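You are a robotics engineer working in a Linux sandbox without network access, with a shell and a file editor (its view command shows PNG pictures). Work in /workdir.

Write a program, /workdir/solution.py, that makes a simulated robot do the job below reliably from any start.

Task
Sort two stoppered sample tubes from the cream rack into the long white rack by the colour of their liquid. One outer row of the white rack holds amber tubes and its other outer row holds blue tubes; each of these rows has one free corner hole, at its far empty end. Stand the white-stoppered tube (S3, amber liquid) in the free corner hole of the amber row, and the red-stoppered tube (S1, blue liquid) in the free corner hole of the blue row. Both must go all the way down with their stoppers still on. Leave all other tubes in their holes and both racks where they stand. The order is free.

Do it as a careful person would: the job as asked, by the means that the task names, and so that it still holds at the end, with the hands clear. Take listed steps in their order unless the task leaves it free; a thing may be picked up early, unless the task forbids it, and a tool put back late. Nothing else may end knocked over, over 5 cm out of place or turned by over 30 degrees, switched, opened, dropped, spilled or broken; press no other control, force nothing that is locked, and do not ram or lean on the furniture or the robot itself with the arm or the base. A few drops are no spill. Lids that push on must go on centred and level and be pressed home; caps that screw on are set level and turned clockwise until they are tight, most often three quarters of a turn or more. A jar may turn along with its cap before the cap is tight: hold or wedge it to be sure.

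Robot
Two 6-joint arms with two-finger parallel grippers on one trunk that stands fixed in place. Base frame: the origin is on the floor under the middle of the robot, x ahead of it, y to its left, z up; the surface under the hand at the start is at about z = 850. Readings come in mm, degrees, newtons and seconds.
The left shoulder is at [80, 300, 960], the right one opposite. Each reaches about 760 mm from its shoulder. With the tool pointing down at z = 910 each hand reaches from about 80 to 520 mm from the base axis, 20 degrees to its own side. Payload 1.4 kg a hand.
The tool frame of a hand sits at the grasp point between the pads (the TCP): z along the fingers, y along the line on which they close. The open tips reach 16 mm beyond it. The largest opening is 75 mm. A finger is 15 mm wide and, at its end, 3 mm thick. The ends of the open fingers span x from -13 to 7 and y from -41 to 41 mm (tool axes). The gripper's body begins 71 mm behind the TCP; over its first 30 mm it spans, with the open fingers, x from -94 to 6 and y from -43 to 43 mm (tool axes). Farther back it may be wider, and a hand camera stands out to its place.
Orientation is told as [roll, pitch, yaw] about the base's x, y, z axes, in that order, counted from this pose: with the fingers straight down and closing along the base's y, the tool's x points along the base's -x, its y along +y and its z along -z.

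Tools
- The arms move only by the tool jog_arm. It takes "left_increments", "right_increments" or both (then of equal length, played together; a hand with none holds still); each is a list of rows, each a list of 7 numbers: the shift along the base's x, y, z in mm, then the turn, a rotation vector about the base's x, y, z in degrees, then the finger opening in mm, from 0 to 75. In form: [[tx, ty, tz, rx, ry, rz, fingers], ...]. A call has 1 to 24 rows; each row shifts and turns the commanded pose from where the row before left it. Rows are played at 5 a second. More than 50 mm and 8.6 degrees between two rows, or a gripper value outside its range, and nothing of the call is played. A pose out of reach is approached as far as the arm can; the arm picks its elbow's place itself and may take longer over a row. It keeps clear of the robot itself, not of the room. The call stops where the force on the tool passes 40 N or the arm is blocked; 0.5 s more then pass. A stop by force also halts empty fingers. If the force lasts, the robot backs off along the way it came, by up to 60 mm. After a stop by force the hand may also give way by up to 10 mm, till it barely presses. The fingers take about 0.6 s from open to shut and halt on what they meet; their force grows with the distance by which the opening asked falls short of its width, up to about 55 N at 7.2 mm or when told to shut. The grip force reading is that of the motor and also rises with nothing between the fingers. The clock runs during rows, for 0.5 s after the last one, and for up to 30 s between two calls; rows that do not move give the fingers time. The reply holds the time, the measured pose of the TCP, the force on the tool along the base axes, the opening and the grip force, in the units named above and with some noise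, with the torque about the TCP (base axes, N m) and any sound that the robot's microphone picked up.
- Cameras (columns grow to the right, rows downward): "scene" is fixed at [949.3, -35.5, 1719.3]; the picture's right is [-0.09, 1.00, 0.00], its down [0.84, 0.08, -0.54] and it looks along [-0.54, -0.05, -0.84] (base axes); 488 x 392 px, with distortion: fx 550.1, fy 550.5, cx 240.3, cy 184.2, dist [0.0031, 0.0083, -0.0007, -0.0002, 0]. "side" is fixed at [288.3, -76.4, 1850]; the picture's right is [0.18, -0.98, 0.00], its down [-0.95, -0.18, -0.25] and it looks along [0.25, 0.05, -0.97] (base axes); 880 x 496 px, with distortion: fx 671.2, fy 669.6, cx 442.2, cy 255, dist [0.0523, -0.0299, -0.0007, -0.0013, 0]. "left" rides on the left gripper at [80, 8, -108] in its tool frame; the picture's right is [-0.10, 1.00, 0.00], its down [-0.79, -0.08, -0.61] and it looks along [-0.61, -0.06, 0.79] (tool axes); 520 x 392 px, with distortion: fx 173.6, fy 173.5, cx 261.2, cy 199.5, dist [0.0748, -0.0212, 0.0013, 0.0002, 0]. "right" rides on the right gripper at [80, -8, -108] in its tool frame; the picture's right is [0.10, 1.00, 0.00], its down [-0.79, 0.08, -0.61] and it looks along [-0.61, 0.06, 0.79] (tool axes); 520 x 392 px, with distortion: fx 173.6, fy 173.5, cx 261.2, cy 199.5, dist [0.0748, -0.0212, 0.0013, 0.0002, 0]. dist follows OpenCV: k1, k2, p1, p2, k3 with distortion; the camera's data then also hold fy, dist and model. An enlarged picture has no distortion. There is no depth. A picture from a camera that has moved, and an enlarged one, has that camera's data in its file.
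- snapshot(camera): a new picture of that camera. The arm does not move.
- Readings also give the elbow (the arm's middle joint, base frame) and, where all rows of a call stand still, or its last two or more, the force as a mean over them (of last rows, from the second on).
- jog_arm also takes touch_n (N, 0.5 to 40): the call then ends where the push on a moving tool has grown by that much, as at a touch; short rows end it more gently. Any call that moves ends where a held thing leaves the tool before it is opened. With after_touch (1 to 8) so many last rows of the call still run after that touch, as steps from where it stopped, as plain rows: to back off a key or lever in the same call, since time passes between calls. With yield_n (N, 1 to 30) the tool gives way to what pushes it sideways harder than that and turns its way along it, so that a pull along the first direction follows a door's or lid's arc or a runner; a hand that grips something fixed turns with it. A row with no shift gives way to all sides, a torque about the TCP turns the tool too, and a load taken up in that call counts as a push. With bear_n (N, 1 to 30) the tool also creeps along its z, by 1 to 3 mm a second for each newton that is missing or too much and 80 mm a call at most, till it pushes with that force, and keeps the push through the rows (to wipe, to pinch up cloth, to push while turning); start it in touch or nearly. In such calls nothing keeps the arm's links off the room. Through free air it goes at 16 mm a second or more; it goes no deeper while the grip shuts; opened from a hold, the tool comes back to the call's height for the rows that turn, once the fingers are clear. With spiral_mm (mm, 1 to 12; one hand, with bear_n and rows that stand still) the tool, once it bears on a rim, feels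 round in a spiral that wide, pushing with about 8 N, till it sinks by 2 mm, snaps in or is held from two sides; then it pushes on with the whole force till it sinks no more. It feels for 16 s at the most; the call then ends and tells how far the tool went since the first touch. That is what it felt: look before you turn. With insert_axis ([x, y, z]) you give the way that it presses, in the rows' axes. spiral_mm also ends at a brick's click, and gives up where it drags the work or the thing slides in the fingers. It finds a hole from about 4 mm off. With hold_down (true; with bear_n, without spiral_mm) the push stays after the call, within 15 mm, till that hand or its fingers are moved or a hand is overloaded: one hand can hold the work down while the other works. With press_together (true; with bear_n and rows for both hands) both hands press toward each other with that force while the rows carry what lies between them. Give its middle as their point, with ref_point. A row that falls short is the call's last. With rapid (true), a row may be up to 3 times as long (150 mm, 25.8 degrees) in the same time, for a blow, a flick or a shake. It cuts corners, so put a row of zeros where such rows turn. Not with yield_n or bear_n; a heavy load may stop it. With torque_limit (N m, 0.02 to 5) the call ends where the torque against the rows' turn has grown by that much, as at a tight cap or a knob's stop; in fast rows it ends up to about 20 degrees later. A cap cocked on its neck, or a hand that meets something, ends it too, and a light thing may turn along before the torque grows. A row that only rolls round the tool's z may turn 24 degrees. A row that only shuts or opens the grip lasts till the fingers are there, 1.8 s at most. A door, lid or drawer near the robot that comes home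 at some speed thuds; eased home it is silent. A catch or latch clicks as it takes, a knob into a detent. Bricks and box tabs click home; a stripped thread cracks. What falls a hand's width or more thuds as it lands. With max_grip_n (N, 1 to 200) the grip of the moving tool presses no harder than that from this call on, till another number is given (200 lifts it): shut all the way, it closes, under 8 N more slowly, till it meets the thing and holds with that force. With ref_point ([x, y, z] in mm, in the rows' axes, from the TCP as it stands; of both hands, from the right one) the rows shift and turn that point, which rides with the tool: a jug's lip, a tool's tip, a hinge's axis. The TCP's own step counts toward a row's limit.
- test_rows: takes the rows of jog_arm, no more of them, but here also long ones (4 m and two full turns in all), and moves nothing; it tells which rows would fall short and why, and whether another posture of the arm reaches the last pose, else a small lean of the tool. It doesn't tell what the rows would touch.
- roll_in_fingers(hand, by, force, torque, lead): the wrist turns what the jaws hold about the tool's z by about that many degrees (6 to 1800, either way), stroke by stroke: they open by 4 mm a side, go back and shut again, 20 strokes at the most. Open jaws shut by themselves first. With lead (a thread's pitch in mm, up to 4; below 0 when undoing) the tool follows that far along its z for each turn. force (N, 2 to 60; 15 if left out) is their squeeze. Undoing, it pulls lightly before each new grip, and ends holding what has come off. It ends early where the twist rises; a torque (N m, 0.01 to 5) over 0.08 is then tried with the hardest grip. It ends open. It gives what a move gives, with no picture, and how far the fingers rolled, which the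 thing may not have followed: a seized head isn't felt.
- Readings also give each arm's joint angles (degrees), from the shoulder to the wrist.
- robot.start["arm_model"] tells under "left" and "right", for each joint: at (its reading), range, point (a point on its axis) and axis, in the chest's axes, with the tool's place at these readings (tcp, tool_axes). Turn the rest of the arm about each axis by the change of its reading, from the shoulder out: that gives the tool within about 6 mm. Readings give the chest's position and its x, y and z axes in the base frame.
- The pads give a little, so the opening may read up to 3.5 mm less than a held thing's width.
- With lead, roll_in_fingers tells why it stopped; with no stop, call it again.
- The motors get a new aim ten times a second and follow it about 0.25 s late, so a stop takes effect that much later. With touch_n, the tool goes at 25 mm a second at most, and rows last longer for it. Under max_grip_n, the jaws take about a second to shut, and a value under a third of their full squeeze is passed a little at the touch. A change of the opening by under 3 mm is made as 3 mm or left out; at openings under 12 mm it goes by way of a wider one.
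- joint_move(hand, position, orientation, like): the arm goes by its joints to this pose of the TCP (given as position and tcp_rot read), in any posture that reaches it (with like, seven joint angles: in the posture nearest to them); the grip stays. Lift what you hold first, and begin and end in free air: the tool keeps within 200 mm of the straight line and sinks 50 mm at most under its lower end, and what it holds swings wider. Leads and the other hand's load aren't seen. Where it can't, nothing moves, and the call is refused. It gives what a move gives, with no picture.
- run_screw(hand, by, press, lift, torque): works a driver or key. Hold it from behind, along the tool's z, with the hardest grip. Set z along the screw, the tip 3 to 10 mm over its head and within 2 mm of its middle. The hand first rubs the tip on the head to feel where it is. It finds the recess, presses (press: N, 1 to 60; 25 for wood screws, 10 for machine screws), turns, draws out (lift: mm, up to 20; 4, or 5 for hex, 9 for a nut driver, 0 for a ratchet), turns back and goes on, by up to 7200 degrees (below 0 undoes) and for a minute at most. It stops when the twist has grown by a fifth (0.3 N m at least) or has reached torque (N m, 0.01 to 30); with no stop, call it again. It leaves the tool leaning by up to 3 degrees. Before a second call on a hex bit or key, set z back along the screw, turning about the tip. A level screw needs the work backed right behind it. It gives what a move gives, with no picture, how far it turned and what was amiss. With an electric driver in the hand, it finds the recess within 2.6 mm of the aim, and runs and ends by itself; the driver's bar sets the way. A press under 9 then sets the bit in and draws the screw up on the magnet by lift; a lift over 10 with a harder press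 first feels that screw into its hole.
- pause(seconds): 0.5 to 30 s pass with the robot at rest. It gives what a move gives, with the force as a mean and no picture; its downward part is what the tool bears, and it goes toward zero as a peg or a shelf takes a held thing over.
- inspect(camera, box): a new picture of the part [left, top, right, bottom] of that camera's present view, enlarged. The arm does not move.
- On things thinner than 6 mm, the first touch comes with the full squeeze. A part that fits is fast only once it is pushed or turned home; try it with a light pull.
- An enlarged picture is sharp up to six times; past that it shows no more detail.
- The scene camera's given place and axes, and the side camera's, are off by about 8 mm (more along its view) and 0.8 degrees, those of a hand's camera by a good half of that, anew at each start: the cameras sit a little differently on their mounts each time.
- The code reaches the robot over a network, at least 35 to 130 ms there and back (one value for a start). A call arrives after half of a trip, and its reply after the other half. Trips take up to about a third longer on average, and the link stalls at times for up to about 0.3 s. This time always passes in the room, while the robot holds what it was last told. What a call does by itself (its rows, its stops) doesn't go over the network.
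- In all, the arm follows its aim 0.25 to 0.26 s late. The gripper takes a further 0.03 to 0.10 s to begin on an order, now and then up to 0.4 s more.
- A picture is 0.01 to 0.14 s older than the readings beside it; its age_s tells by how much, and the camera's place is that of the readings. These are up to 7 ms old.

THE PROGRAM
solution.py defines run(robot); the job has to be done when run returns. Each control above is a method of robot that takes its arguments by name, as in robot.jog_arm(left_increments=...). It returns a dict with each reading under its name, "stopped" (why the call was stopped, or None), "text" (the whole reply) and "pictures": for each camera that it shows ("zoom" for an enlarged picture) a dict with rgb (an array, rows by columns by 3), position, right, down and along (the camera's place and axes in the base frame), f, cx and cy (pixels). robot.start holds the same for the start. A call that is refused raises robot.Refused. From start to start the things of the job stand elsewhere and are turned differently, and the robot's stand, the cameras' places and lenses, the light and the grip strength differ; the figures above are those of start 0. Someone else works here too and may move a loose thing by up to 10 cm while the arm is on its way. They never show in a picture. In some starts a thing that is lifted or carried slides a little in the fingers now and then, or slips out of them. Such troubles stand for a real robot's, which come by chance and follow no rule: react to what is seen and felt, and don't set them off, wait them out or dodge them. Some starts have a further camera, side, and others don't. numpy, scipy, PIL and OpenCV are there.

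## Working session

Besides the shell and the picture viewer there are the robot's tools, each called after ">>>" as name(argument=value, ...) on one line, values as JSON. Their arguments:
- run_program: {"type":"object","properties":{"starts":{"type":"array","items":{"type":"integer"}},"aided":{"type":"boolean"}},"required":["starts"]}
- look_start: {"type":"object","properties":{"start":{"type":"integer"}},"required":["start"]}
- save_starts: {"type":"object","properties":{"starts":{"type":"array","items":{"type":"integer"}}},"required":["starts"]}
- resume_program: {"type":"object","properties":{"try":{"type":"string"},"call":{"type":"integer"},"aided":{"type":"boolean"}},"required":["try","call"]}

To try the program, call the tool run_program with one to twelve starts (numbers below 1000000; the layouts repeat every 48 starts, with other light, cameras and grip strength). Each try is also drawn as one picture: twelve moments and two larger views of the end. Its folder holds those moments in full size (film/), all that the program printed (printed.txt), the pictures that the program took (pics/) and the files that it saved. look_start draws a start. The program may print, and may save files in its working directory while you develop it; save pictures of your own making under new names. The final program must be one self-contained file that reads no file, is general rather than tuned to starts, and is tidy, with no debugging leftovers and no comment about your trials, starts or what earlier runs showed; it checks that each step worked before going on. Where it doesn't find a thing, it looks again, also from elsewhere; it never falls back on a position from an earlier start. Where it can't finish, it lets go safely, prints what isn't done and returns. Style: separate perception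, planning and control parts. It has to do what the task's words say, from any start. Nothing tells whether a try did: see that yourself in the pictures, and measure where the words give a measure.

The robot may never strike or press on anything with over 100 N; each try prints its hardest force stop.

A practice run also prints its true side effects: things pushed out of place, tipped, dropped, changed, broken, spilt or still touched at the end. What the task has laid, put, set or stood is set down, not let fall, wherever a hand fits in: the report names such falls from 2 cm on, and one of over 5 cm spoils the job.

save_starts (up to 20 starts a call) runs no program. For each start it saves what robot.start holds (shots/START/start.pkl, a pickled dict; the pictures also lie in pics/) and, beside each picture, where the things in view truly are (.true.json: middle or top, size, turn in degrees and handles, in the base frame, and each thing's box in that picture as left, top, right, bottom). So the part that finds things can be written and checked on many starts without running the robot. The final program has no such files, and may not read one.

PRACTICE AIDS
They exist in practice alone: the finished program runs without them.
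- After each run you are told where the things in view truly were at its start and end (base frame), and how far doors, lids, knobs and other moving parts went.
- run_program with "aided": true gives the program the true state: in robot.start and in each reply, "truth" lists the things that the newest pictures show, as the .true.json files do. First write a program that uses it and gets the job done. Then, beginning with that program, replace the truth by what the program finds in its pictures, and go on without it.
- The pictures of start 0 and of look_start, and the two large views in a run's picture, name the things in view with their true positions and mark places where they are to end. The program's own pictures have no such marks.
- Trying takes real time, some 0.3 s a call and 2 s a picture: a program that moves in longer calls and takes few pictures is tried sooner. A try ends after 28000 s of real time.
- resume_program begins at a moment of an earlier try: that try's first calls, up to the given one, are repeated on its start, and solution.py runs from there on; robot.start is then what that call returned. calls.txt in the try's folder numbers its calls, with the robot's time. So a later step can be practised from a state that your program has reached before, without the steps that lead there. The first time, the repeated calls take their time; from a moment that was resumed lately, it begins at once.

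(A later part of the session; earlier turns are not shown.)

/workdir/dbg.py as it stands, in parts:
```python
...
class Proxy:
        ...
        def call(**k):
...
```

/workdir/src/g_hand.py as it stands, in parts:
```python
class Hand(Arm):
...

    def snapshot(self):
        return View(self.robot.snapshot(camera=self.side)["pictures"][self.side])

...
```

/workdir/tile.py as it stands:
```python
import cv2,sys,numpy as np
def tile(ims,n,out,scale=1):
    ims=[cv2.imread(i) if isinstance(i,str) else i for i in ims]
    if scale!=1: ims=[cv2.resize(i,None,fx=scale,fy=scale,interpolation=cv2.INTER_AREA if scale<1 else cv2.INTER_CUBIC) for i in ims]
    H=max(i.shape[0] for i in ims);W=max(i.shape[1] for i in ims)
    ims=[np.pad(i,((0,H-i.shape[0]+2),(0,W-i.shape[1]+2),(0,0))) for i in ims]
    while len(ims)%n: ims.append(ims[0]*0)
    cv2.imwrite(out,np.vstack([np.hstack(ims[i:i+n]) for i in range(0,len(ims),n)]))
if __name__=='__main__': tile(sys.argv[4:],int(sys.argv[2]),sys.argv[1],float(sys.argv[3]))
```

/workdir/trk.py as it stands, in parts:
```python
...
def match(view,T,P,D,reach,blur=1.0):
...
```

>>> run_program(starts=[0,2,7,13])

```text
start 0: the program ran to its end; ended at 99 s after 83 calls; force stops 0; side effects: sample is still touched; picture: runs/020_start0/film.png
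truly, at the start (base frame, mm): sample tube middle [487.0, 111.0, 905.0], turned -90.0 degrees; white rack back row hole 15 top [697.0, -249.0, 887.0], turned -90.0 degrees; sample tube middle [487.0, 163.0, 905.0], turned -90.0 degrees; white rack front row hole 1 top [631.0, -37.0, 887.0], turned -90.0 degrees; tube stopper middle [487.0, 163.0, 957.0], turned -90.0 degrees; glass test tube middle [512.0, 136.0, 905.0], turned -90.0 degrees; tube stopper middle [487.0, 111.0, 957.0], turned -90.0 degrees; cream tube rack middle [500.0, 97.0, 881.0], turned -90.0 degrees; glass test tube middle [512.0, 85.0, 905.0], turned -90.0 degrees; glass test tube middle [633.0, -249.0, 937.0], turned -90.0 degrees; glass test tube middle [633.0, -234.0, 937.0], turned -90.0 degrees; glass test tube middle [633.0, -219.0, 937.0], turned -90.0 degrees; glass test tube middle [633.0, -204.0, 937.0], turned -90.0 degrees; glass test tube middle [632.0, -188.0, 937.0], turned -90.0 degrees; glass test tube middle [632.0, -173.0, 937.0], turned -90.0 degrees; glass test tube middle [632.0, -158.0, 937.0], turned -90.0 degrees
truly, at the end (base frame, mm): sample tube middle [486.0, 109.0, 905.0], turned -89.0 degrees; white rack back row hole 15 top [697.0, -249.0, 887.0], turned -90.0 degrees; sample tube middle [477.0, -378.0, 1106.0], turned -121.0 degrees; white rack front row hole 1 top [631.0, -37.0, 887.0], turned -90.0 degrees; tube stopper middle [483.0, -377.0, 1158.0], turned -121.0 degrees; glass test tube middle [633.0, -249.0, 937.0], turned -90.0 degrees; glass test tube middle [633.0, -234.0, 937.0], turned -90.0 degrees; glass test tube middle [633.0, -219.0, 937.0], turned -90.0 degrees; glass test tube middle [633.0, -204.0, 937.0], turned -90.0 degrees;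 glass test tube middle [632.0, -188.0, 937.0], turned -90.0 degrees; glass test tube middle [632.0, -173.0, 937.0], turned -90.0 degrees; glass test tube middle [632.0, -158.0, 937.0], turned -90.0 degrees; vortex mixer speed dial middle [628.0, 548.0, 883.0], turned to 0.0 degrees (shut 0.0, open 140.0); vortex mixer mode dial middle [628.0, 603.0, 883.0], turned to 50.0 degrees (shut 0.0, open 100.0); glass test tube middle [697.0, -142.0, 937.0], turned -90.0 degrees; white test tube rack middle [664.0, -134.0, 908.0], turned -90.0 degrees
truly, parts that move: vortex mixer speed dial turns from 0 (shut) to 140 (open) degrees: 0 at the start, 0 to 0 on the way, 0 at the end; vortex mixer mode dial turns from 0 (shut) to 100 (open) degrees: 50 at the start, 50 to 50 on the way, 50 at the end; vortex mixer cup slides from 0 (shut) to 3 (open) mm: -0 at the start, -0 to -0 on the way, -0 at the end; colorimeter power switch turns from -9 (shut) to 9 (open) degrees: -9 at the start, -9 to -9 on the way, -9 at the end
the right camera doesn't see the white rack where it should be
the right camera doesn't see the white rack where it should be
the right camera doesn't see the white rack where it should be

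start 2: the program ran to its end; ended at 469 s after 501 calls; force stops 0; side effects: none; picture: runs/020_start2/film.png
truly, at the start (base frame, mm): sample tube middle [437.0, 247.0, 905.0], turned -90.0 degrees; white rack back row hole 15 top [647.0, -114.0, 887.0], turned -90.0 degrees; sample tube middle [437.0, 299.0, 905.0], turned -90.0 degrees; white rack front row hole 1 top [581.0, 98.0, 887.0], turned -90.0 degrees; tube stopper middle [437.0, 299.0, 957.0], turned -90.0 degrees; tube stopper middle [437.0, 247.0, 957.0], turned -90.0 degrees; glass test tube middle [462.0, 272.0, 905.0], turned -90.0 degrees; cream tube rack middle [450.0, 233.0, 881.0], turned -90.0 degrees; glass test tube middle [462.0, 221.0, 905.0], turned -90.0 degrees; blank tube middle [437.0, 169.0, 905.0], turned -90.0 degrees; glass test tube middle [583.0, -114.0, 937.0], turned -90.0 degrees; glass test tube middle [583.0, -99.0, 937.0], turned -90.0 degrees; glass test tube middle [583.0, -84.0, 937.0], turned -90.0 degrees; glass test tube middle [583.0, -69.0, 937.0], turned -90.0 degrees; glass test tube middle [582.0, -53.0, 937.0], turned -90.0 degrees; glass test tube middle [582.0, -38.0, 937.0], turned -90.0 degrees
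truly, at the end (base frame, mm): sample tube middle [646.0, -114.0, 937.0], turned -90.0 degrees; white rack back row hole 15 top [647.0, -114.0, 887.0], turned -90.0 degrees; sample tube middle [581.0, 98.0, 937.0], turned -91.0 degrees; white rack front row hole 1 top [581.0, 98.0, 887.0], turned -90.0 degrees; tube stopper middle [645.0, -114.0, 989.0], turned -90.0 degrees; glass test tube middle [583.0, -114.0, 937.0], turned -90.0 degrees; glass test tube middle [583.0, -99.0, 937.0], turned -90.0 degrees; controller power switch middle [637.0, -594.0, 913.0], turned to -9.0 degrees (shut -9.0, open 9.0); glass test tube middle [583.0, -84.0, 937.0], turned -90.0 degrees; glass test tube middle [583.0, -69.0, 937.0], turned -90.0 degrees; vortex mixer middle [665.0, 625.0, 893.0], turned -90.0 degrees; glass test tube middle [459.0, 273.0, 905.0], turned -89.0 degrees; glass test tube middle [582.0, -53.0, 937.0], turned -90.0 degrees; glass test tube middle [582.0, -38.0, 937.0], turned -90.0 degrees; controller test button middle [635.0, -659.0, 909.0], slid to -0.0 (shut 0.0, open 2.0); glass test tube middle [582.0, -23.0, 937.0], turned -90.0 degrees
truly, parts that move: vortex mixer speed dial turns from 0 (shut) to 140 (open) degrees: 0 at the start, 0 to 0 on the way, 0 at the end; vortex mixer mode dial turns from 0 (shut) to 100 (open) degrees: 50 at the start, 50 to 50 on the way, 50 at the end; vortex mixer cup slides from 0 (shut) to 3 (open) mm: -0 at the start, -0 to -0 on the way, -0 at the end; controller power switch turns from -9 (shut) to 9 (open) degrees: -9 at the start, -9 to -9 on the way, -9 at the end; controller test button slides from 0 (shut) to 2 (open) mm: -0 at the start, -0 to -0 on the way, -0 at the end
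the tube sticks in its hole

start 7: the program ran to its end; ended at 115 s after 103 calls; force stops 0; side effects: none; picture: runs/020_start7/film.png
truly, at the start (base frame, mm): sample tube middle [437.0, 405.0, 905.0], turned -90.0 degrees; white rack back row hole 15 top [647.0, 45.0, 887.0], turned -90.0 degrees; sample tube middle [437.0, 457.0, 905.0], turned -90.0 degrees; white rack front row hole 1 top [581.0, 257.0, 887.0], turned -90.0 degrees; tube stopper middle [437.0, 457.0, 957.0], turned -90.0 degrees; glass test tube middle [462.0, 430.0, 905.0], turned -90.0 degrees; tube stopper middle [437.0, 405.0, 957.0], turned -90.0 degrees; cream tube rack middle [450.0, 391.0, 881.0], turned -90.0 degrees; controller power switch middle [637.0, -544.0, 913.0], turned to -9.0 degrees (shut -9.0, open 9.0); glass test tube middle [462.0, 379.0, 905.0], turned -90.0 degrees; blank tube middle [437.0, 327.0, 905.0], turned -90.0 degrees; vortex mixer speed dial middle [578.0, 648.0, 883.0], turned to 0.0 degrees (shut 0.0, open 140.0); controller test button middle [635.0, -609.0, 909.0], slid to -0.0 (shut 0.0, open 2.0); vortex mixer mode dial middle [578.0, 703.0, 883.0], turned to 50.0 degrees (shut 0.0, open 100.0); glass test tube middle [583.0, 45.0, 937.0], turned -90.0 degrees; glass test tube middle [583.0, 60.0, 937.0], turned -90.0 degrees
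truly, at the end (base frame, mm): sample tube middle [438.0, 403.0, 905.0], turned -90.0 degrees; white rack back row hole 15 top [647.0, 45.0, 887.0], turned -90.0 degrees; sample tube middle [443.0, 457.0, 921.0], turned -122.0 degrees; white rack front row hole 1 top [581.0, 257.0, 887.0], turned -90.0 degrees; tube stopper middle [463.0, 467.0, 968.0], turned -122.0 degrees; tube stopper middle [438.0, 404.0, 957.0], turned -90.0 degrees; glass test tube middle [464.0, 428.0, 905.0], turned -90.0 degrees; glass test tube middle [465.0, 376.0, 905.0], turned -90.0 degrees; cream tube rack middle [451.0, 390.0, 881.0], turned -90.0 degrees; vortex mixer speed dial middle [578.0, 648.0, 883.0], turned to 0.0 degrees (shut 0.0, open 140.0); controller power switch middle [637.0, -544.0, 913.0], turned to -9.0 degrees (shut -9.0, open 9.0); blank tube middle [438.0, 325.0, 905.0], turned -90.0 degrees; vortex mixer mode dial middle [578.0, 703.0, 883.0], turned to 50.0 degrees (shut 0.0, open 100.0); vortex mixer cup middle [677.0, 675.0, 951.0], slid to -0.0 (shut 0.0, open 3.0); controller test button middle [635.0, -609.0, 909.0], slid to -0.0 (shut 0.0, open 2.0); vortex mixer middle [665.0, 675.0, 893.0], turned -90.0 degrees
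truly, parts that move: controller power switch turns from -9 (shut) to 9 (open) degrees: -9 at the start, -9 to -9 on the way, -9 at the end; vortex mixer speed dial turns from 0 (shut) to 140 (open) degrees: 0 at the start, 0 to 0 on the way, 0 at the end; controller test button slides from 0 (shut) to 2 (open) mm: -0 at the start, -0 to -0 on the way, -0 at the end; vortex mixer mode dial turns from 0 (shut) to 100 (open) degrees: 50 at the start, 50 to 50 on the way, 50 at the end; vortex mixer cup slides from 0 (shut) to 3 (open) mm: -0 at the start, -0 to -0 on the way, -0 at the end; colorimeter power switch turns from -9 (shut) to 9 (open) degrees: -9 at the start, -9 to -9 on the way, -9 at the end
the left arm was stopped: stopped in row 3 (left hand): the held thing left the tool; the commanded pose is now the measured one
the fingers don't close on the glass
the fingers don't close on the glass

start 13: the program ran to its end; ended at 192 s after 185 calls; force stops 0; side effects: sample is still touched; picture: runs/020_start13/film.png
truly, at the start (base frame, mm): sample tube middle [366.0, 204.0, 905.0], turned -90.0 degrees; white rack back row hole 15 top [575.0, -156.0, 887.0], turned -90.0 degrees; sample tube middle [366.0, 256.0, 905.0], turned -90.0 degrees; white rack front row hole 1 top [509.0, 56.0, 887.0], turned -90.0 degrees; glass test tube middle [391.0, 229.0, 905.0], turned -90.0 degrees; tube stopper middle [366.0, 256.0, 957.0], turned -90.0 degrees; glass test tube middle [391.0, 178.0, 905.0], turned -90.0 degrees; cream tube rack middle [379.0, 190.0, 881.0], turned -90.0 degrees; tube stopper middle [366.0, 204.0, 957.0], turned -90.0 degrees; glass test tube middle [511.0, -156.0, 937.0], turned -90.0 degrees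; glass test tube middle [511.0, -141.0, 937.0], turned -90.0 degrees; glass test tube middle [511.0, -126.0, 937.0], turned -90.0 degrees; blank tube middle [366.0, 126.0, 905.0], turned -90.0 degrees; glass test tube middle [511.0, -111.0, 937.0], turned -90.0 degrees; glass test tube middle [510.0, -95.0, 937.0], turned -90.0 degrees; glass test tube middle [510.0, -80.0, 937.0], turned -90.0 degrees
truly, at the end (base frame, mm): sample tube middle [484.0, -376.0, 1100.0], turned -143.0 degrees; white rack back row hole 15 top [575.0, -156.0, 887.0], turned -90.0 degrees; sample tube middle [509.0, 56.0, 937.0], turned -90.0 degrees; white rack front row hole 1 top [509.0, 56.0, 887.0], turned -90.0 degrees; tube stopper middle [486.0, -377.0, 1152.0], turned -143.0 degrees; vortex mixer speed dial middle [578.0, 598.0, 883.0], turned to 0.0 degrees (shut 0.0, open 140.0); glass test tube middle [511.0, -156.0, 937.0], turned -90.0 degrees; vortex mixer mode dial middle [578.0, 653.0, 883.0], turned to 50.0 degrees (shut 0.0, open 100.0); glass test tube middle [511.0, -141.0, 937.0], turned -90.0 degrees; glass test tube middle [511.0, -126.0, 937.0], turned -90.0 degrees; glass test tube middle [511.0, -111.0, 937.0], turned -90.0 degrees; vortex mixer cup middle [677.0, 625.0, 951.0], slid to -0.0 (shut 0.0, open 3.0); glass test tube middle [510.0, -95.0, 937.0], turned -90.0 degrees; controller power switch middle [637.0, -594.0, 913.0], turned to -9.0 degrees (shut -9.0, open 9.0); vortex mixer middle [665.0, 625.0, 893.0], turned -90.0 degrees; glass test tube middle [510.0, -80.0, 937.0], turned -90.0 degrees
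truly, parts that move: vortex mixer speed dial turns from 0 (shut) to 140 (open) degrees: 0 at the start, 0 to 0 on the way, 0 at the end; vortex mixer mode dial turns from 0 (shut) to 100 (open) degrees: 50 at the start, 50 to 50 on the way, 50 at the end; vortex mixer cup slides from 0 (shut) to 3 (open) mm: -0 at the start, -0 to -0 on the way, -0 at the end; controller power switch turns from -9 (shut) to 9 (open) degrees: -9 at the start, -9 to -9 on the way, -9 at the end; colorimeter power switch turns from -9 (shut) to 9 (open) degrees: -9 at the start, -9 to -9 on the way, -9 at the end
the right camera doesn't see the white rack where it should be
the right camera doesn't see the white rack where it should be
the right camera doesn't see the white rack where it should be
```

```bash
cd /workdir; ls runs | tail -4; for r in $(ls -d runs/* | tail -4); do echo == $r; grep -E "TROUBLE|STOP|TEXT|SLOW|real|grip [0-9]|plan|mount|<< lower|contents" $r/log.txt | cut -c1-150; done
```

```text
020_start0
020_start13
020_start2
020_start7
== runs/020_start0
[3] mount left True [78.3 9.6 -109.4]
[6] mount right True [87.1 -10. -110.8]
[15] contents [[-13.0, -65.0], [-13.0, 13.0], [-13.0, 65.0], [13.0, -13.0], [13.0, 39.0]] {0: [-13.0, 65.0], 1: [-13.0, 13.0]}
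[15] plan left (13, 70, 0, 24)
[15] plan right (10, 70, -24, 0)
[20] plan right (11, 70, -24, 0)
[35] grip 11.6
[49] TROUBLE the right camera doesn't see the white rack where it should be [0.39, 0.17, 0.46]
[65] TROUBLE the right camera doesn't see the white rack where it should be [0.4, 0.18, 0.59]
[81] TROUBLE the right camera doesn't see the white rack where it should be [0.28, 0.09, 0.15]
[83] real 257
== runs/020_start13
[1] TEXT left hand out of reach, approached as far as the arm can: row 2 (row 2: joint 4 at its end (1 is at the shoulder); short by 6.0 mm and 0.0 de
[3] mount left True [89.5 7.7 -110.5]
[6] mount right True [81.3 -9.4 -109.1]
[15] contents [[-13.0, -65.0], [-13.0, 13.0], [-13.0, 65.0], [13.0, -13.0], [13.0, 39.0]] {0: [-13.0, 65.0], 1: [-13.0, 13.0]}
[15] plan left (8, 70, 0, 16)
[15] plan right (37, 72, -24, 0)
[19] plan left (8, 70, 0, 16)
[34] grip 11.6
[86] << lower True
[91] plan left (13, 72, 0, 0)
[91] plan right (11, 68, -16, -8)
[96] plan right (10, 68, -16, -8)
[111] grip 11.9
[131] TROUBLE the right camera doesn't see the white rack where it should be [0.59, 0.33, 0.39]
[157] TROUBLE the right camera doesn't see the white rack where it should be [0.52, 0.18, 0.32]
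[183] TROUBLE the right camera doesn't see the white rack where it should be [0.56, 0.17, 0.31]
[185] real 479
== runs/020_start2
[3] mount left True [83.5 9.1 -109.3]
[6] mount right True [81.1 -5.9 -117.7]
[15] contents [[-13.0, -65.0], [-13.0, 13.0], [-13.0, 65.0], [13.0, -13.0], [13.0, 13.0], [13.0, 39.0], [13.0, 65.0]] {0: [-13.0, 65.0], 1: [-13.0, 13
[15] plan left (5, 70, 0, 8)
[15] plan right (29, 76, -24, 0)
[19] plan left (5, 70, 0, 8)
[32] grip 11.9
[112] << lower False
[200] << lower False
[288] << lower False
[312] TROUBLE the tube sticks in its hole None
[389] << lower True
[394] plan left (43, 74, 0, 0)
[394] plan right (16, 68, -24, 0)
[399] plan right (16, 68, -24, 0)
[414] grip 11.9
[494] << lower True
[501] real 1225
== runs/020_start7
[3] mount left True [82.2 7. -114.9]
[6] mount right True [79. -11.9 -105.4]
[15] contents [[-13.0, -65.0], [-13.0, 13.0], [-13.0, 65.0], [13.0, -13.0], [13.0, 39.0]] {0: [-13.0, 65.0], 1: [-13.0, 13.0]}
[15] plan left (4, 70, 0, 0)
[15] plan right None
[19] plan left (4, 70, 0, 0)
[34] grip 11.6
[37] STOPPED stopped in row 3 (left hand): the held thing left the tool; the commanded pose is now the measured one
[37] TROUBLE the left arm was stopped: stopped in row 3 (left hand): the held thing left the tool; the commanded pose is now the measured one None
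[43] plan left (4, 70, 0, 0)
[43] plan right None
[47] plan left (4, 70, 0, 0)
[60] grip 0.0
[67] grip 0.0
[69] TROUBLE the fingers don't close on the glass None
[75] plan left (4, 70, 0, 0)
[75] plan right None
[79] plan left (4, 70, 0, 0)
[92] grip 0.0
[99] grip 0.0
[101] TROUBLE the fingers don't close on the glass None
[103] real 251
```

```bash
cd /workdir && sed -n '/>> place/,$p' runs/020_start2/log.txt | head -50 | cut -c1-130; echo; sed -n '/>> place/,$p' runs/020_start0/log.txt | head -8| cut -c1-150;  grep -B12 -m1 TROUBLE runs/020_start13/log.txt | cut -c1-150; sed -n '/>> pick/,$p' runs/020_start7/log.txt | head -16 | cut -c1-150
```

```text
[39] >> place
[40]  tube 0.75 0.82 moved tip [2.2 -0.9 0.3] top [0.6 0.2 0.3]
[42]  tube 0.81 0.96 moved tip [-0.8 0.3 -0.1] top [-0.1 -0.1 -0.1]
[42] >> align
[44] l white [0.97] tip [6.5 12.7 56.8] lean [0.4 -3.3] lead [-2.1 -1.7 4.8] w 11.7 spare 104 
[46] l white [0.94] tip [1.8 2.1 40.3] lean [0.1 -0.6] lead [-3.2 -2.7 7.9] w 11.7 spare 121 
[48] l white [0.93] tip [0.6 -1.9 41.1] lean [-0.2 0.3] lead [-3.8 -1.7 5.3] w 11.6 spare 125 
[48] << align None
[48] >> lower
[50] l white [0.93] tip [-1.5 -1.6 36.] lean [-0.1 0.3] lead [-2.1 -1.1 4.5] w 11.6 spare 129 
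[52] l white [0.92] tip [-1.2 -2.1 33.1] lean [-0.4 0.5] lead [-1.3 -0.5 1.5] w 11.6 spare 131 
[54]  tube 0.84 0.99 moved tip [0.4 -0.4 -0.] top [0.5 0. -0.]
[56] l white [0.92] tip [-1.6 -2.8 28.6] lean [-0.2 0.7] lead [-0.4 -0.3 0.3] w 11.6 spare 134 
[58] l white [0.92] tip [-2. -2.5 26.7] lean [-0.2 0.5] lead [0.8 0.3 -3.5] w 11.6 spare 136 
[60] l white [0.91] tip [-0.8 -2.9 25.8] lean [-0.6 0.7] lead [1.3 1.7 -8.] w 11.6 spare 138 
[62] l white [0.9] tip [-0. 0. 20.9] lean [-0.3 0.2] lead [1.2 0.5 -9.5] w 11.6 spare 140 
[64] l white [0.88] tip [-1. 0.4 12.2] lean [0. 0.] lead [2.2 1.5 -6.7] w 11.6 spare 142 
[66] l white [0.86] tip [0.2 0.1 8.6] lean [0. 0.] lead [1. 0.3 -7.7] w 11.6 spare 144 
[68]  tube 0.86 0.93 moved tip [0.7 -0.2 0.1] top [0.2 0.1 0.1]
[70] l white [0.85] tip [0. 0.1 5.3] lean [-0.1 0.2] lead [1.5 0.2 -6.9] w 11.6 spare 146 
[72] l white [0.83] tip [0.7 0.7 2.9] lean [-0.1 0.2] lead [0.6 -0.2 -7.4] w 11.6 spare 147 
[74] l white [0.83] tip [0.8 0.7 2.7] lean [-0.1 0.2] lead [0.5 -0.3 -7.8] w 11.6 spare 147 
[76] l white [0.82] tip [-0.6 1.2 -0.6] lean [0.1 0.1] lead [1.6 -0.4 -7.3] w 11.6 spare 148 
[78] l white [0.83] tip [-0.2 1.1 -0.9] lean [0.1 0.1] lead [2. -0.9 -7.5] w 11.6 spare 148 
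[80] l white [0.82] tip [1.1 0.6 -2.4] lean [0. 0.1] lead [0.6 -0.8 -8.9] w 11.6 spare 149 
[82] l white [0.82] tip [1.5 0.3 -4.] lean [-0.3 0.2] lead [0.3 -1. -10.4] w 11.6 spare 151 
[84] l white [0.81] tip [1.6 0.1 -6.2] lean [-0.4 0.2] lead [-0.4 -1. -10.9] w 11.6 spare 153 
[86] l white [0.81] tip [-0. 0.4 -12.2] lean [-0.3 -0.3] lead [0.2 -0.9 -10.8] w 11.6 spare 155 
[88] l white [0.79] tip [-1.1 0.8 -18.5] lean [0.1 -0.5] lead [0.7 -1.2 -10.5] w 11.6 spare 158 
[90] l white [0.76] tip [-0.9 0.7 -24.7] lean [0.5 -0.5] lead [0.5 -1.5 -9.4] w 11.6 spare 160 
[92] l white [0.76] tip [-0.8 0.1 -29.5] lean [0.4 -0.3] lead [1.6 -0.8 -7.9] w 11.6 spare 163 
[94] l white [0.76] tip [-0.5 0. -31.2] lean [0.3 -0.3] lead [1.7 -1.1 -9.5] w 11.6 spare 165 
[96] l white [0.77] tip [1.6 -0.9 -29.6] lean [-0.4 0.] lead [0.4 -0.7 -13.6] w 11.6 spare 167 
[98] l white [0.76] tip [2. -1.1 -29.6] lean [-0.5 0.] lead [-0.2 0.1 -14.] w 11.6 spare 167 
[100] l white [0.76] tip [2.4 -1.3 -29.6] lean [-0.7 0.1] lead [-1.3 0.1 -14.6] w 11.6 spare 168 
[102] l white [0.76] tip [2.1 -1.1 -29.4] lean [-0.6 0.1] lead [-2.3 0.6 -14.9] w 11.6 spare 168 
[104] l white [0.76] tip [2.2 -1.2 -29.5] lean [-0.6 0.1] lead [-3.3 0.8 -15.5] w 11.6 spare 168 
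[106] l white [0.76] tip [2.1 -1.1 -29.3] lean [-0.6 0.1] lead [-4.1 1.3 -16.2] w 11.6 spare 168 
[108] l white [0.76] tip [1.1 -1.2 -30.3] lean [-0.3 0.1] lead [-4.5 1.3 -15.8] w 11.6 spare 168 
[110] l white [0.76] tip [0.3 -0.9 -30.3] lean [-0.2 0.1] lead [-4.1 2.2 -18.4] w 11.6 spare 169 
[112] l white [0.77] tip [0.7 -1.1 -30.2] lean [-0.4 0.2] lead [-4. 2.6 -21.5] w 11.6 spare 170 
[112] << lower False
[112] >> back_out
[114] l white [0.76] tip [-1. -0.3 -31.2] lean [0.1 0.] lead [-3.9 2.5 -14.9] w 11.6 spare 167 
[116] l white [0.76] tip [-3.9 1.1 -33.9] lean [1. -0.3] lead [-1.7 1.8 -6.4] w 11.6 spare 164 
[118] l white [0.76] tip [-7.3 2.6 -35.6] lean [2.1 -0.7] lead [0.7 0.4 0.8] w 11.5 spare 162 
[120] l white [0.77] tip [-6.1 1.7 -32.1] lean [2.1 -0.4] lead [2.3 0.1 2.9] w 11.6 spare 160 
[122] l white [0.76] tip [-4.3 1. -29.6] lean [1.6 -0.2] lead [3.1 -0.4 6.1] w 11.6 spare 159 
[124] l white [0.75] tip [-2.8 0.4 -27.4] lean [1.2 0.] lead [3.7 0.3 9.5] w 11.6 spare 158 
[126] l white [0.79] tip [1.9 0.1 -20.3] lean [0.1 -0.1] lead [1.7 -0.2 8.5] w 11.5 spare 156 

[42] >> place
[43]  tube 0.82 0.75 moved tip [-0.7 0.4 0.] top [0.6 0.4 0.]
[45]  tube 0.88 0.79 moved tip [0.7 0.1 -0.] top [-0.4 -0. -0.]
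[45] >> align
[49] TROUBLE the right camera doesn't see the white rack where it should be [0.39, 0.17, 0.46]
[53] search side cream [0.85] (array([493.8, 101. , 844.9]), array([0.2, 0.6, 0.9]))
[55] search side white [0.89] (array([658.1, -136.3, 848.4]), array([0.3, 0.5, 0.6]))
[58] r white [0.76, 1.06] tip [-192.5 -78.7 86.3] lean [29. 15.6] lead [5.1 3.1 -4.7] w 11.6 spare 2 place [658.9 -159.9 842.1] tilt [-1.3 -4.1 0.]
[112] r cream [0.81] grip pt [-0.1 -0.2 68.3] pitch 67.7 lead [1.5 -1.3 -4.9] w 11.9 spare 132 
[115] << pick None
[118] r white [0.88, 1.03] tip [95.6 -391.4 120.1] lean [29.3 8.3] lead [0.7 2. -1.7] w 11.9 spare 13 place [536.8 -52.5 849.1] tilt [0.4 -0.7 0.]
[118] >> place
[119]  tube 0.83 0.61 moved tip [2.8 0. 0.1] top [2. 0.2 0.1]
[121]  tube 0.79 0.79 moved tip [-0.6 -0. -0.] top [0.1 -0.2 -0.]
[121] >> align
[123] r white [0.65] tip [-2.6 1.3 62.4] lean [1.4 -0.6] lead [-1.1 -0.2 6.8] w 11.9 spare 108 
[125] r white [0.83] tip [-0.1 0.3 44.5] lean [-0.1 -0.3] lead [-0.8 -0.4 6.5] w 11.9 spare 125 
[127] r white [0.75] tip [-1.7 -0.2 37.6] lean [0.2 -0.3] lead [0.4 0.1 7.7] w 11.9 spare 129 
[127] << align None
[127] >> lower
[131] TROUBLE the right camera doesn't see the white rack where it should be [0.59, 0.33, 0.39]
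[19] >> pick
[21] l cream [0.94] grip pt [2.1 2.5 147.3] pitch 70.3 lead [0. -0.8 -4.] w 43.9 spare 275 
[23] l cream [0.86] grip pt [-0.6 0.3 124.1] pitch 70.1 lead [1.2 -0.4 -3.9] w 43.9 spare 292 
[25] l cream [0.83] grip pt [2.4 -0.2 104.7] pitch 70.0 lead [-0.2 -1.4 -4.4] w 29.9 spare 304 
[27] l cream [0.78] grip pt [-0.1 -0.3 88.4] pitch 69.9 lead [-0.2 -1.7 -4.3] w 29.9 spare 316 
[29] l cream [0.86] grip pt [-1.2 -0.2 77.6] pitch 69.6 lead [0.5 -0.5 -3.6] w 29.9 spare 321 
[31] l cream [0.84] grip pt [0.3 -0.2 74.8] pitch 69.8 lead [0.2 -0.9 -4.9] w 29.9 spare 323 
[33] l cream [0.85] grip pt [0.3 -0.2 73.2] pitch 69.8 lead [-0.1 -1.2 -4.7] w 29.9 spare 324 
[34] grip 11.6
[35] l cream [0.86] grip pt [0.3 -1. 73.1] pitch 69.8 lead [-0.3 -0.7 -4.6] w 11.6 spare 324 
[37] STOPPED stopped in row 3 (left hand): the held thing left the tool; the commanded pose is now the measured one
[37] TROUBLE the left arm was stopped: stopped in row 3 (left hand): the held thing left the tool; the commanded pose is now the measured one None
[41] search side cream [0.9] (array([448.9, 394.2, 859.6]), array([0.4, -0.3, 0.7]))
[43] search side white [0.86] (array([612.3, 154.3, 863.2]), array([0. , -0.3, 0.]))
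[43] plan left (4, 70, 0, 0)
[43] plan right None
```

```bash
cd /workdir && cat > pc.py <<'EOF'
"""tile the pictures taken at given call numbers: pc.py RUN scale cols call..."""
import sys,glob,cv2,re
from tile import tile
def pics(run):
    calls=[l.split() for l in open(run+'/calls.txt') if re.match(r'\d+ ',l)]
    ids=[int(c[0]) for c in calls if c[3] in('inspect','snapshot')]
    files=sorted(f for f in glob.glob(run+'/pics/*.png') if '/000_' not in f)
    files.sort(key=lambda f:int(f.split('/')[-1].split('_')[0]))
    assert len(ids)==len(files),(len(ids),len(files))
    return dict(zip(ids,files))
if __name__=='__main__':
    ims=[]; run=None
    for a in sys.argv[3:]:
        if not a.isdigit(): run='runs/'+a; P=pics(run); continue
        im=cv2.imread(P[int(a)])
        if 'scene' not in P[int(a)] and 'side' not in P[int(a)]: im=im[::-1,::-1].copy()
        cv2.putText(im,a,(4,16),0,.55,(0,255,0),2); ims.append(im)
    tile(ims,int(sys.argv[2]),'v/a.png',float(sys.argv[1]))
EOF
python3 pc.py 1 3 020_start2 72 84 92 96 112 389 020_start0 49 65 020_start13 131
```

```text
(no output)
```

View /workdir/v/a.png

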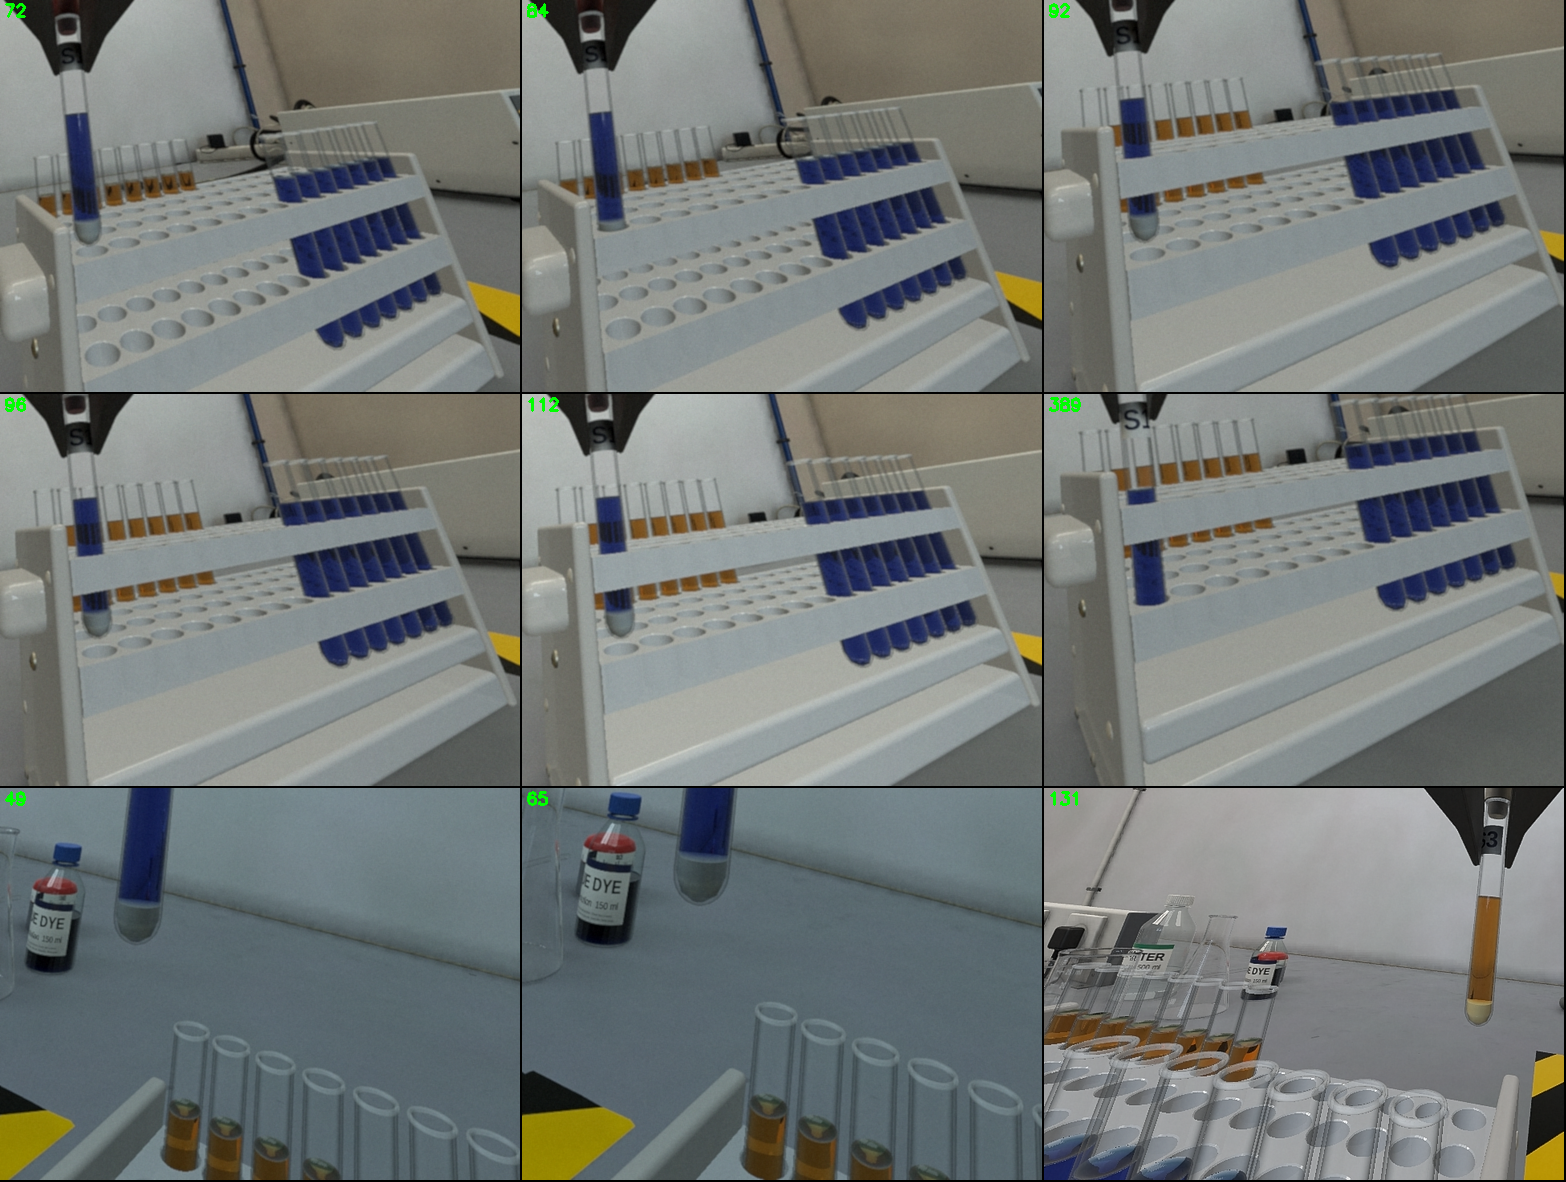

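```bash
cd /workdir && python3 pc.py 1 3 020_start7 35 41 46 47 55 59; sed -n 34,39p runs/020_start7/calls.txt; python3 - <<'EOF'
import json,glob,numpy as np
from collections import defaultdict
D=defaultdict(list)
for s in range(40):
    T={}
    for f in glob.glob(f'shots/{s}/pics/*.true.json'):
        for t in json.load(open(f))['things']:
            p=tuple(t.get('centre',t.get('top'))); T[(t['name'],p)]=p
    c=[p for (n,_),p in T.items() if n=='cream tube rack']
    if not c: continue
    for (n,_),p in T.items():
        d=np.array(p)-c[0]
        if 'hole' in n or 'rack' in n or 'tube' in n: D[(n,round(d[0]/8),round(d[1]/5),)].append(d)
for k in sorted(D): print(k[0],len(D[k]),np.round(np.mean(D[k],0),2),np.round(np.std(D[k],0),2))
EOF
```

```text
34 41.8 s jog_arm
35 41.9 s inspect
36 43.1 s jog_arm
37 45.1 s jog_arm
38 48.4 s jog_arm
39 49.5 s jog_arm
blank tube 33 [-13. -64.  24.] [0. 0. 0.]
cream tube rack 40 [0. 0. 0.] [0. 0. 0.]
glass test tube 39 [ 12. -12.  24.] [0. 0. 0.]
glass test tube 40 [12. 39. 24.] [0. 0. 0.]
glass test tube 4 [ 132. -346.   56.] [0. 0. 0.]
glass test tube 4 [ 132. -331.   56.] [0. 0. 0.]
glass test tube 4 [ 132. -316.   56.] [0. 0. 0.]
glass test tube 4 [ 132. -301.   56.] [0. 0. 0.]
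glass test tube 30 [ 131.87 -285.17   56.  ] [0.34 0.37 0.  ]
glass test tube 26 [ 131.88 -270.19   56.  ] [0.32 0.39 0.  ]
glass test tube 3 [ 132.   -255.33   56.  ] [0.   0.47 0.  ]
glass test tube 36 [ 133.   -346.14   56.  ] [0.   0.35 0.  ]
glass test tube 35 [ 133.   -331.14   56.  ] [0.   0.35 0.  ]
glass test tube 31 [ 133.   -316.16   56.  ] [0.   0.37 0.  ]
glass test tube 30 [ 133.   -301.17   56.  ] [0.   0.37 0.  ]
sample tube 40 [-13.  14.  24.] [0. 0. 0.]
sample tube 40 [-13.  66.  24.] [0. 0. 0.]
tube stopper 40 [-13.  14.  76.] [0. 0. 0.]
tube stopper 40 [-13.  66.  76.] [0. 0. 0.]
white rack back row hole 15 4 [ 196. -346.    6.] [0. 0. 0.]
white rack back row hole 15 35 [ 197.   -346.14    6.  ] [0.   0.35 0.  ]
white rack front row hole 1 40 [ 130.9  -134.12    6.  ] [0.3  0.33 0.  ]
white test tube rack 1 [ 164. -231.   27.] [0. 0. 0.]
```

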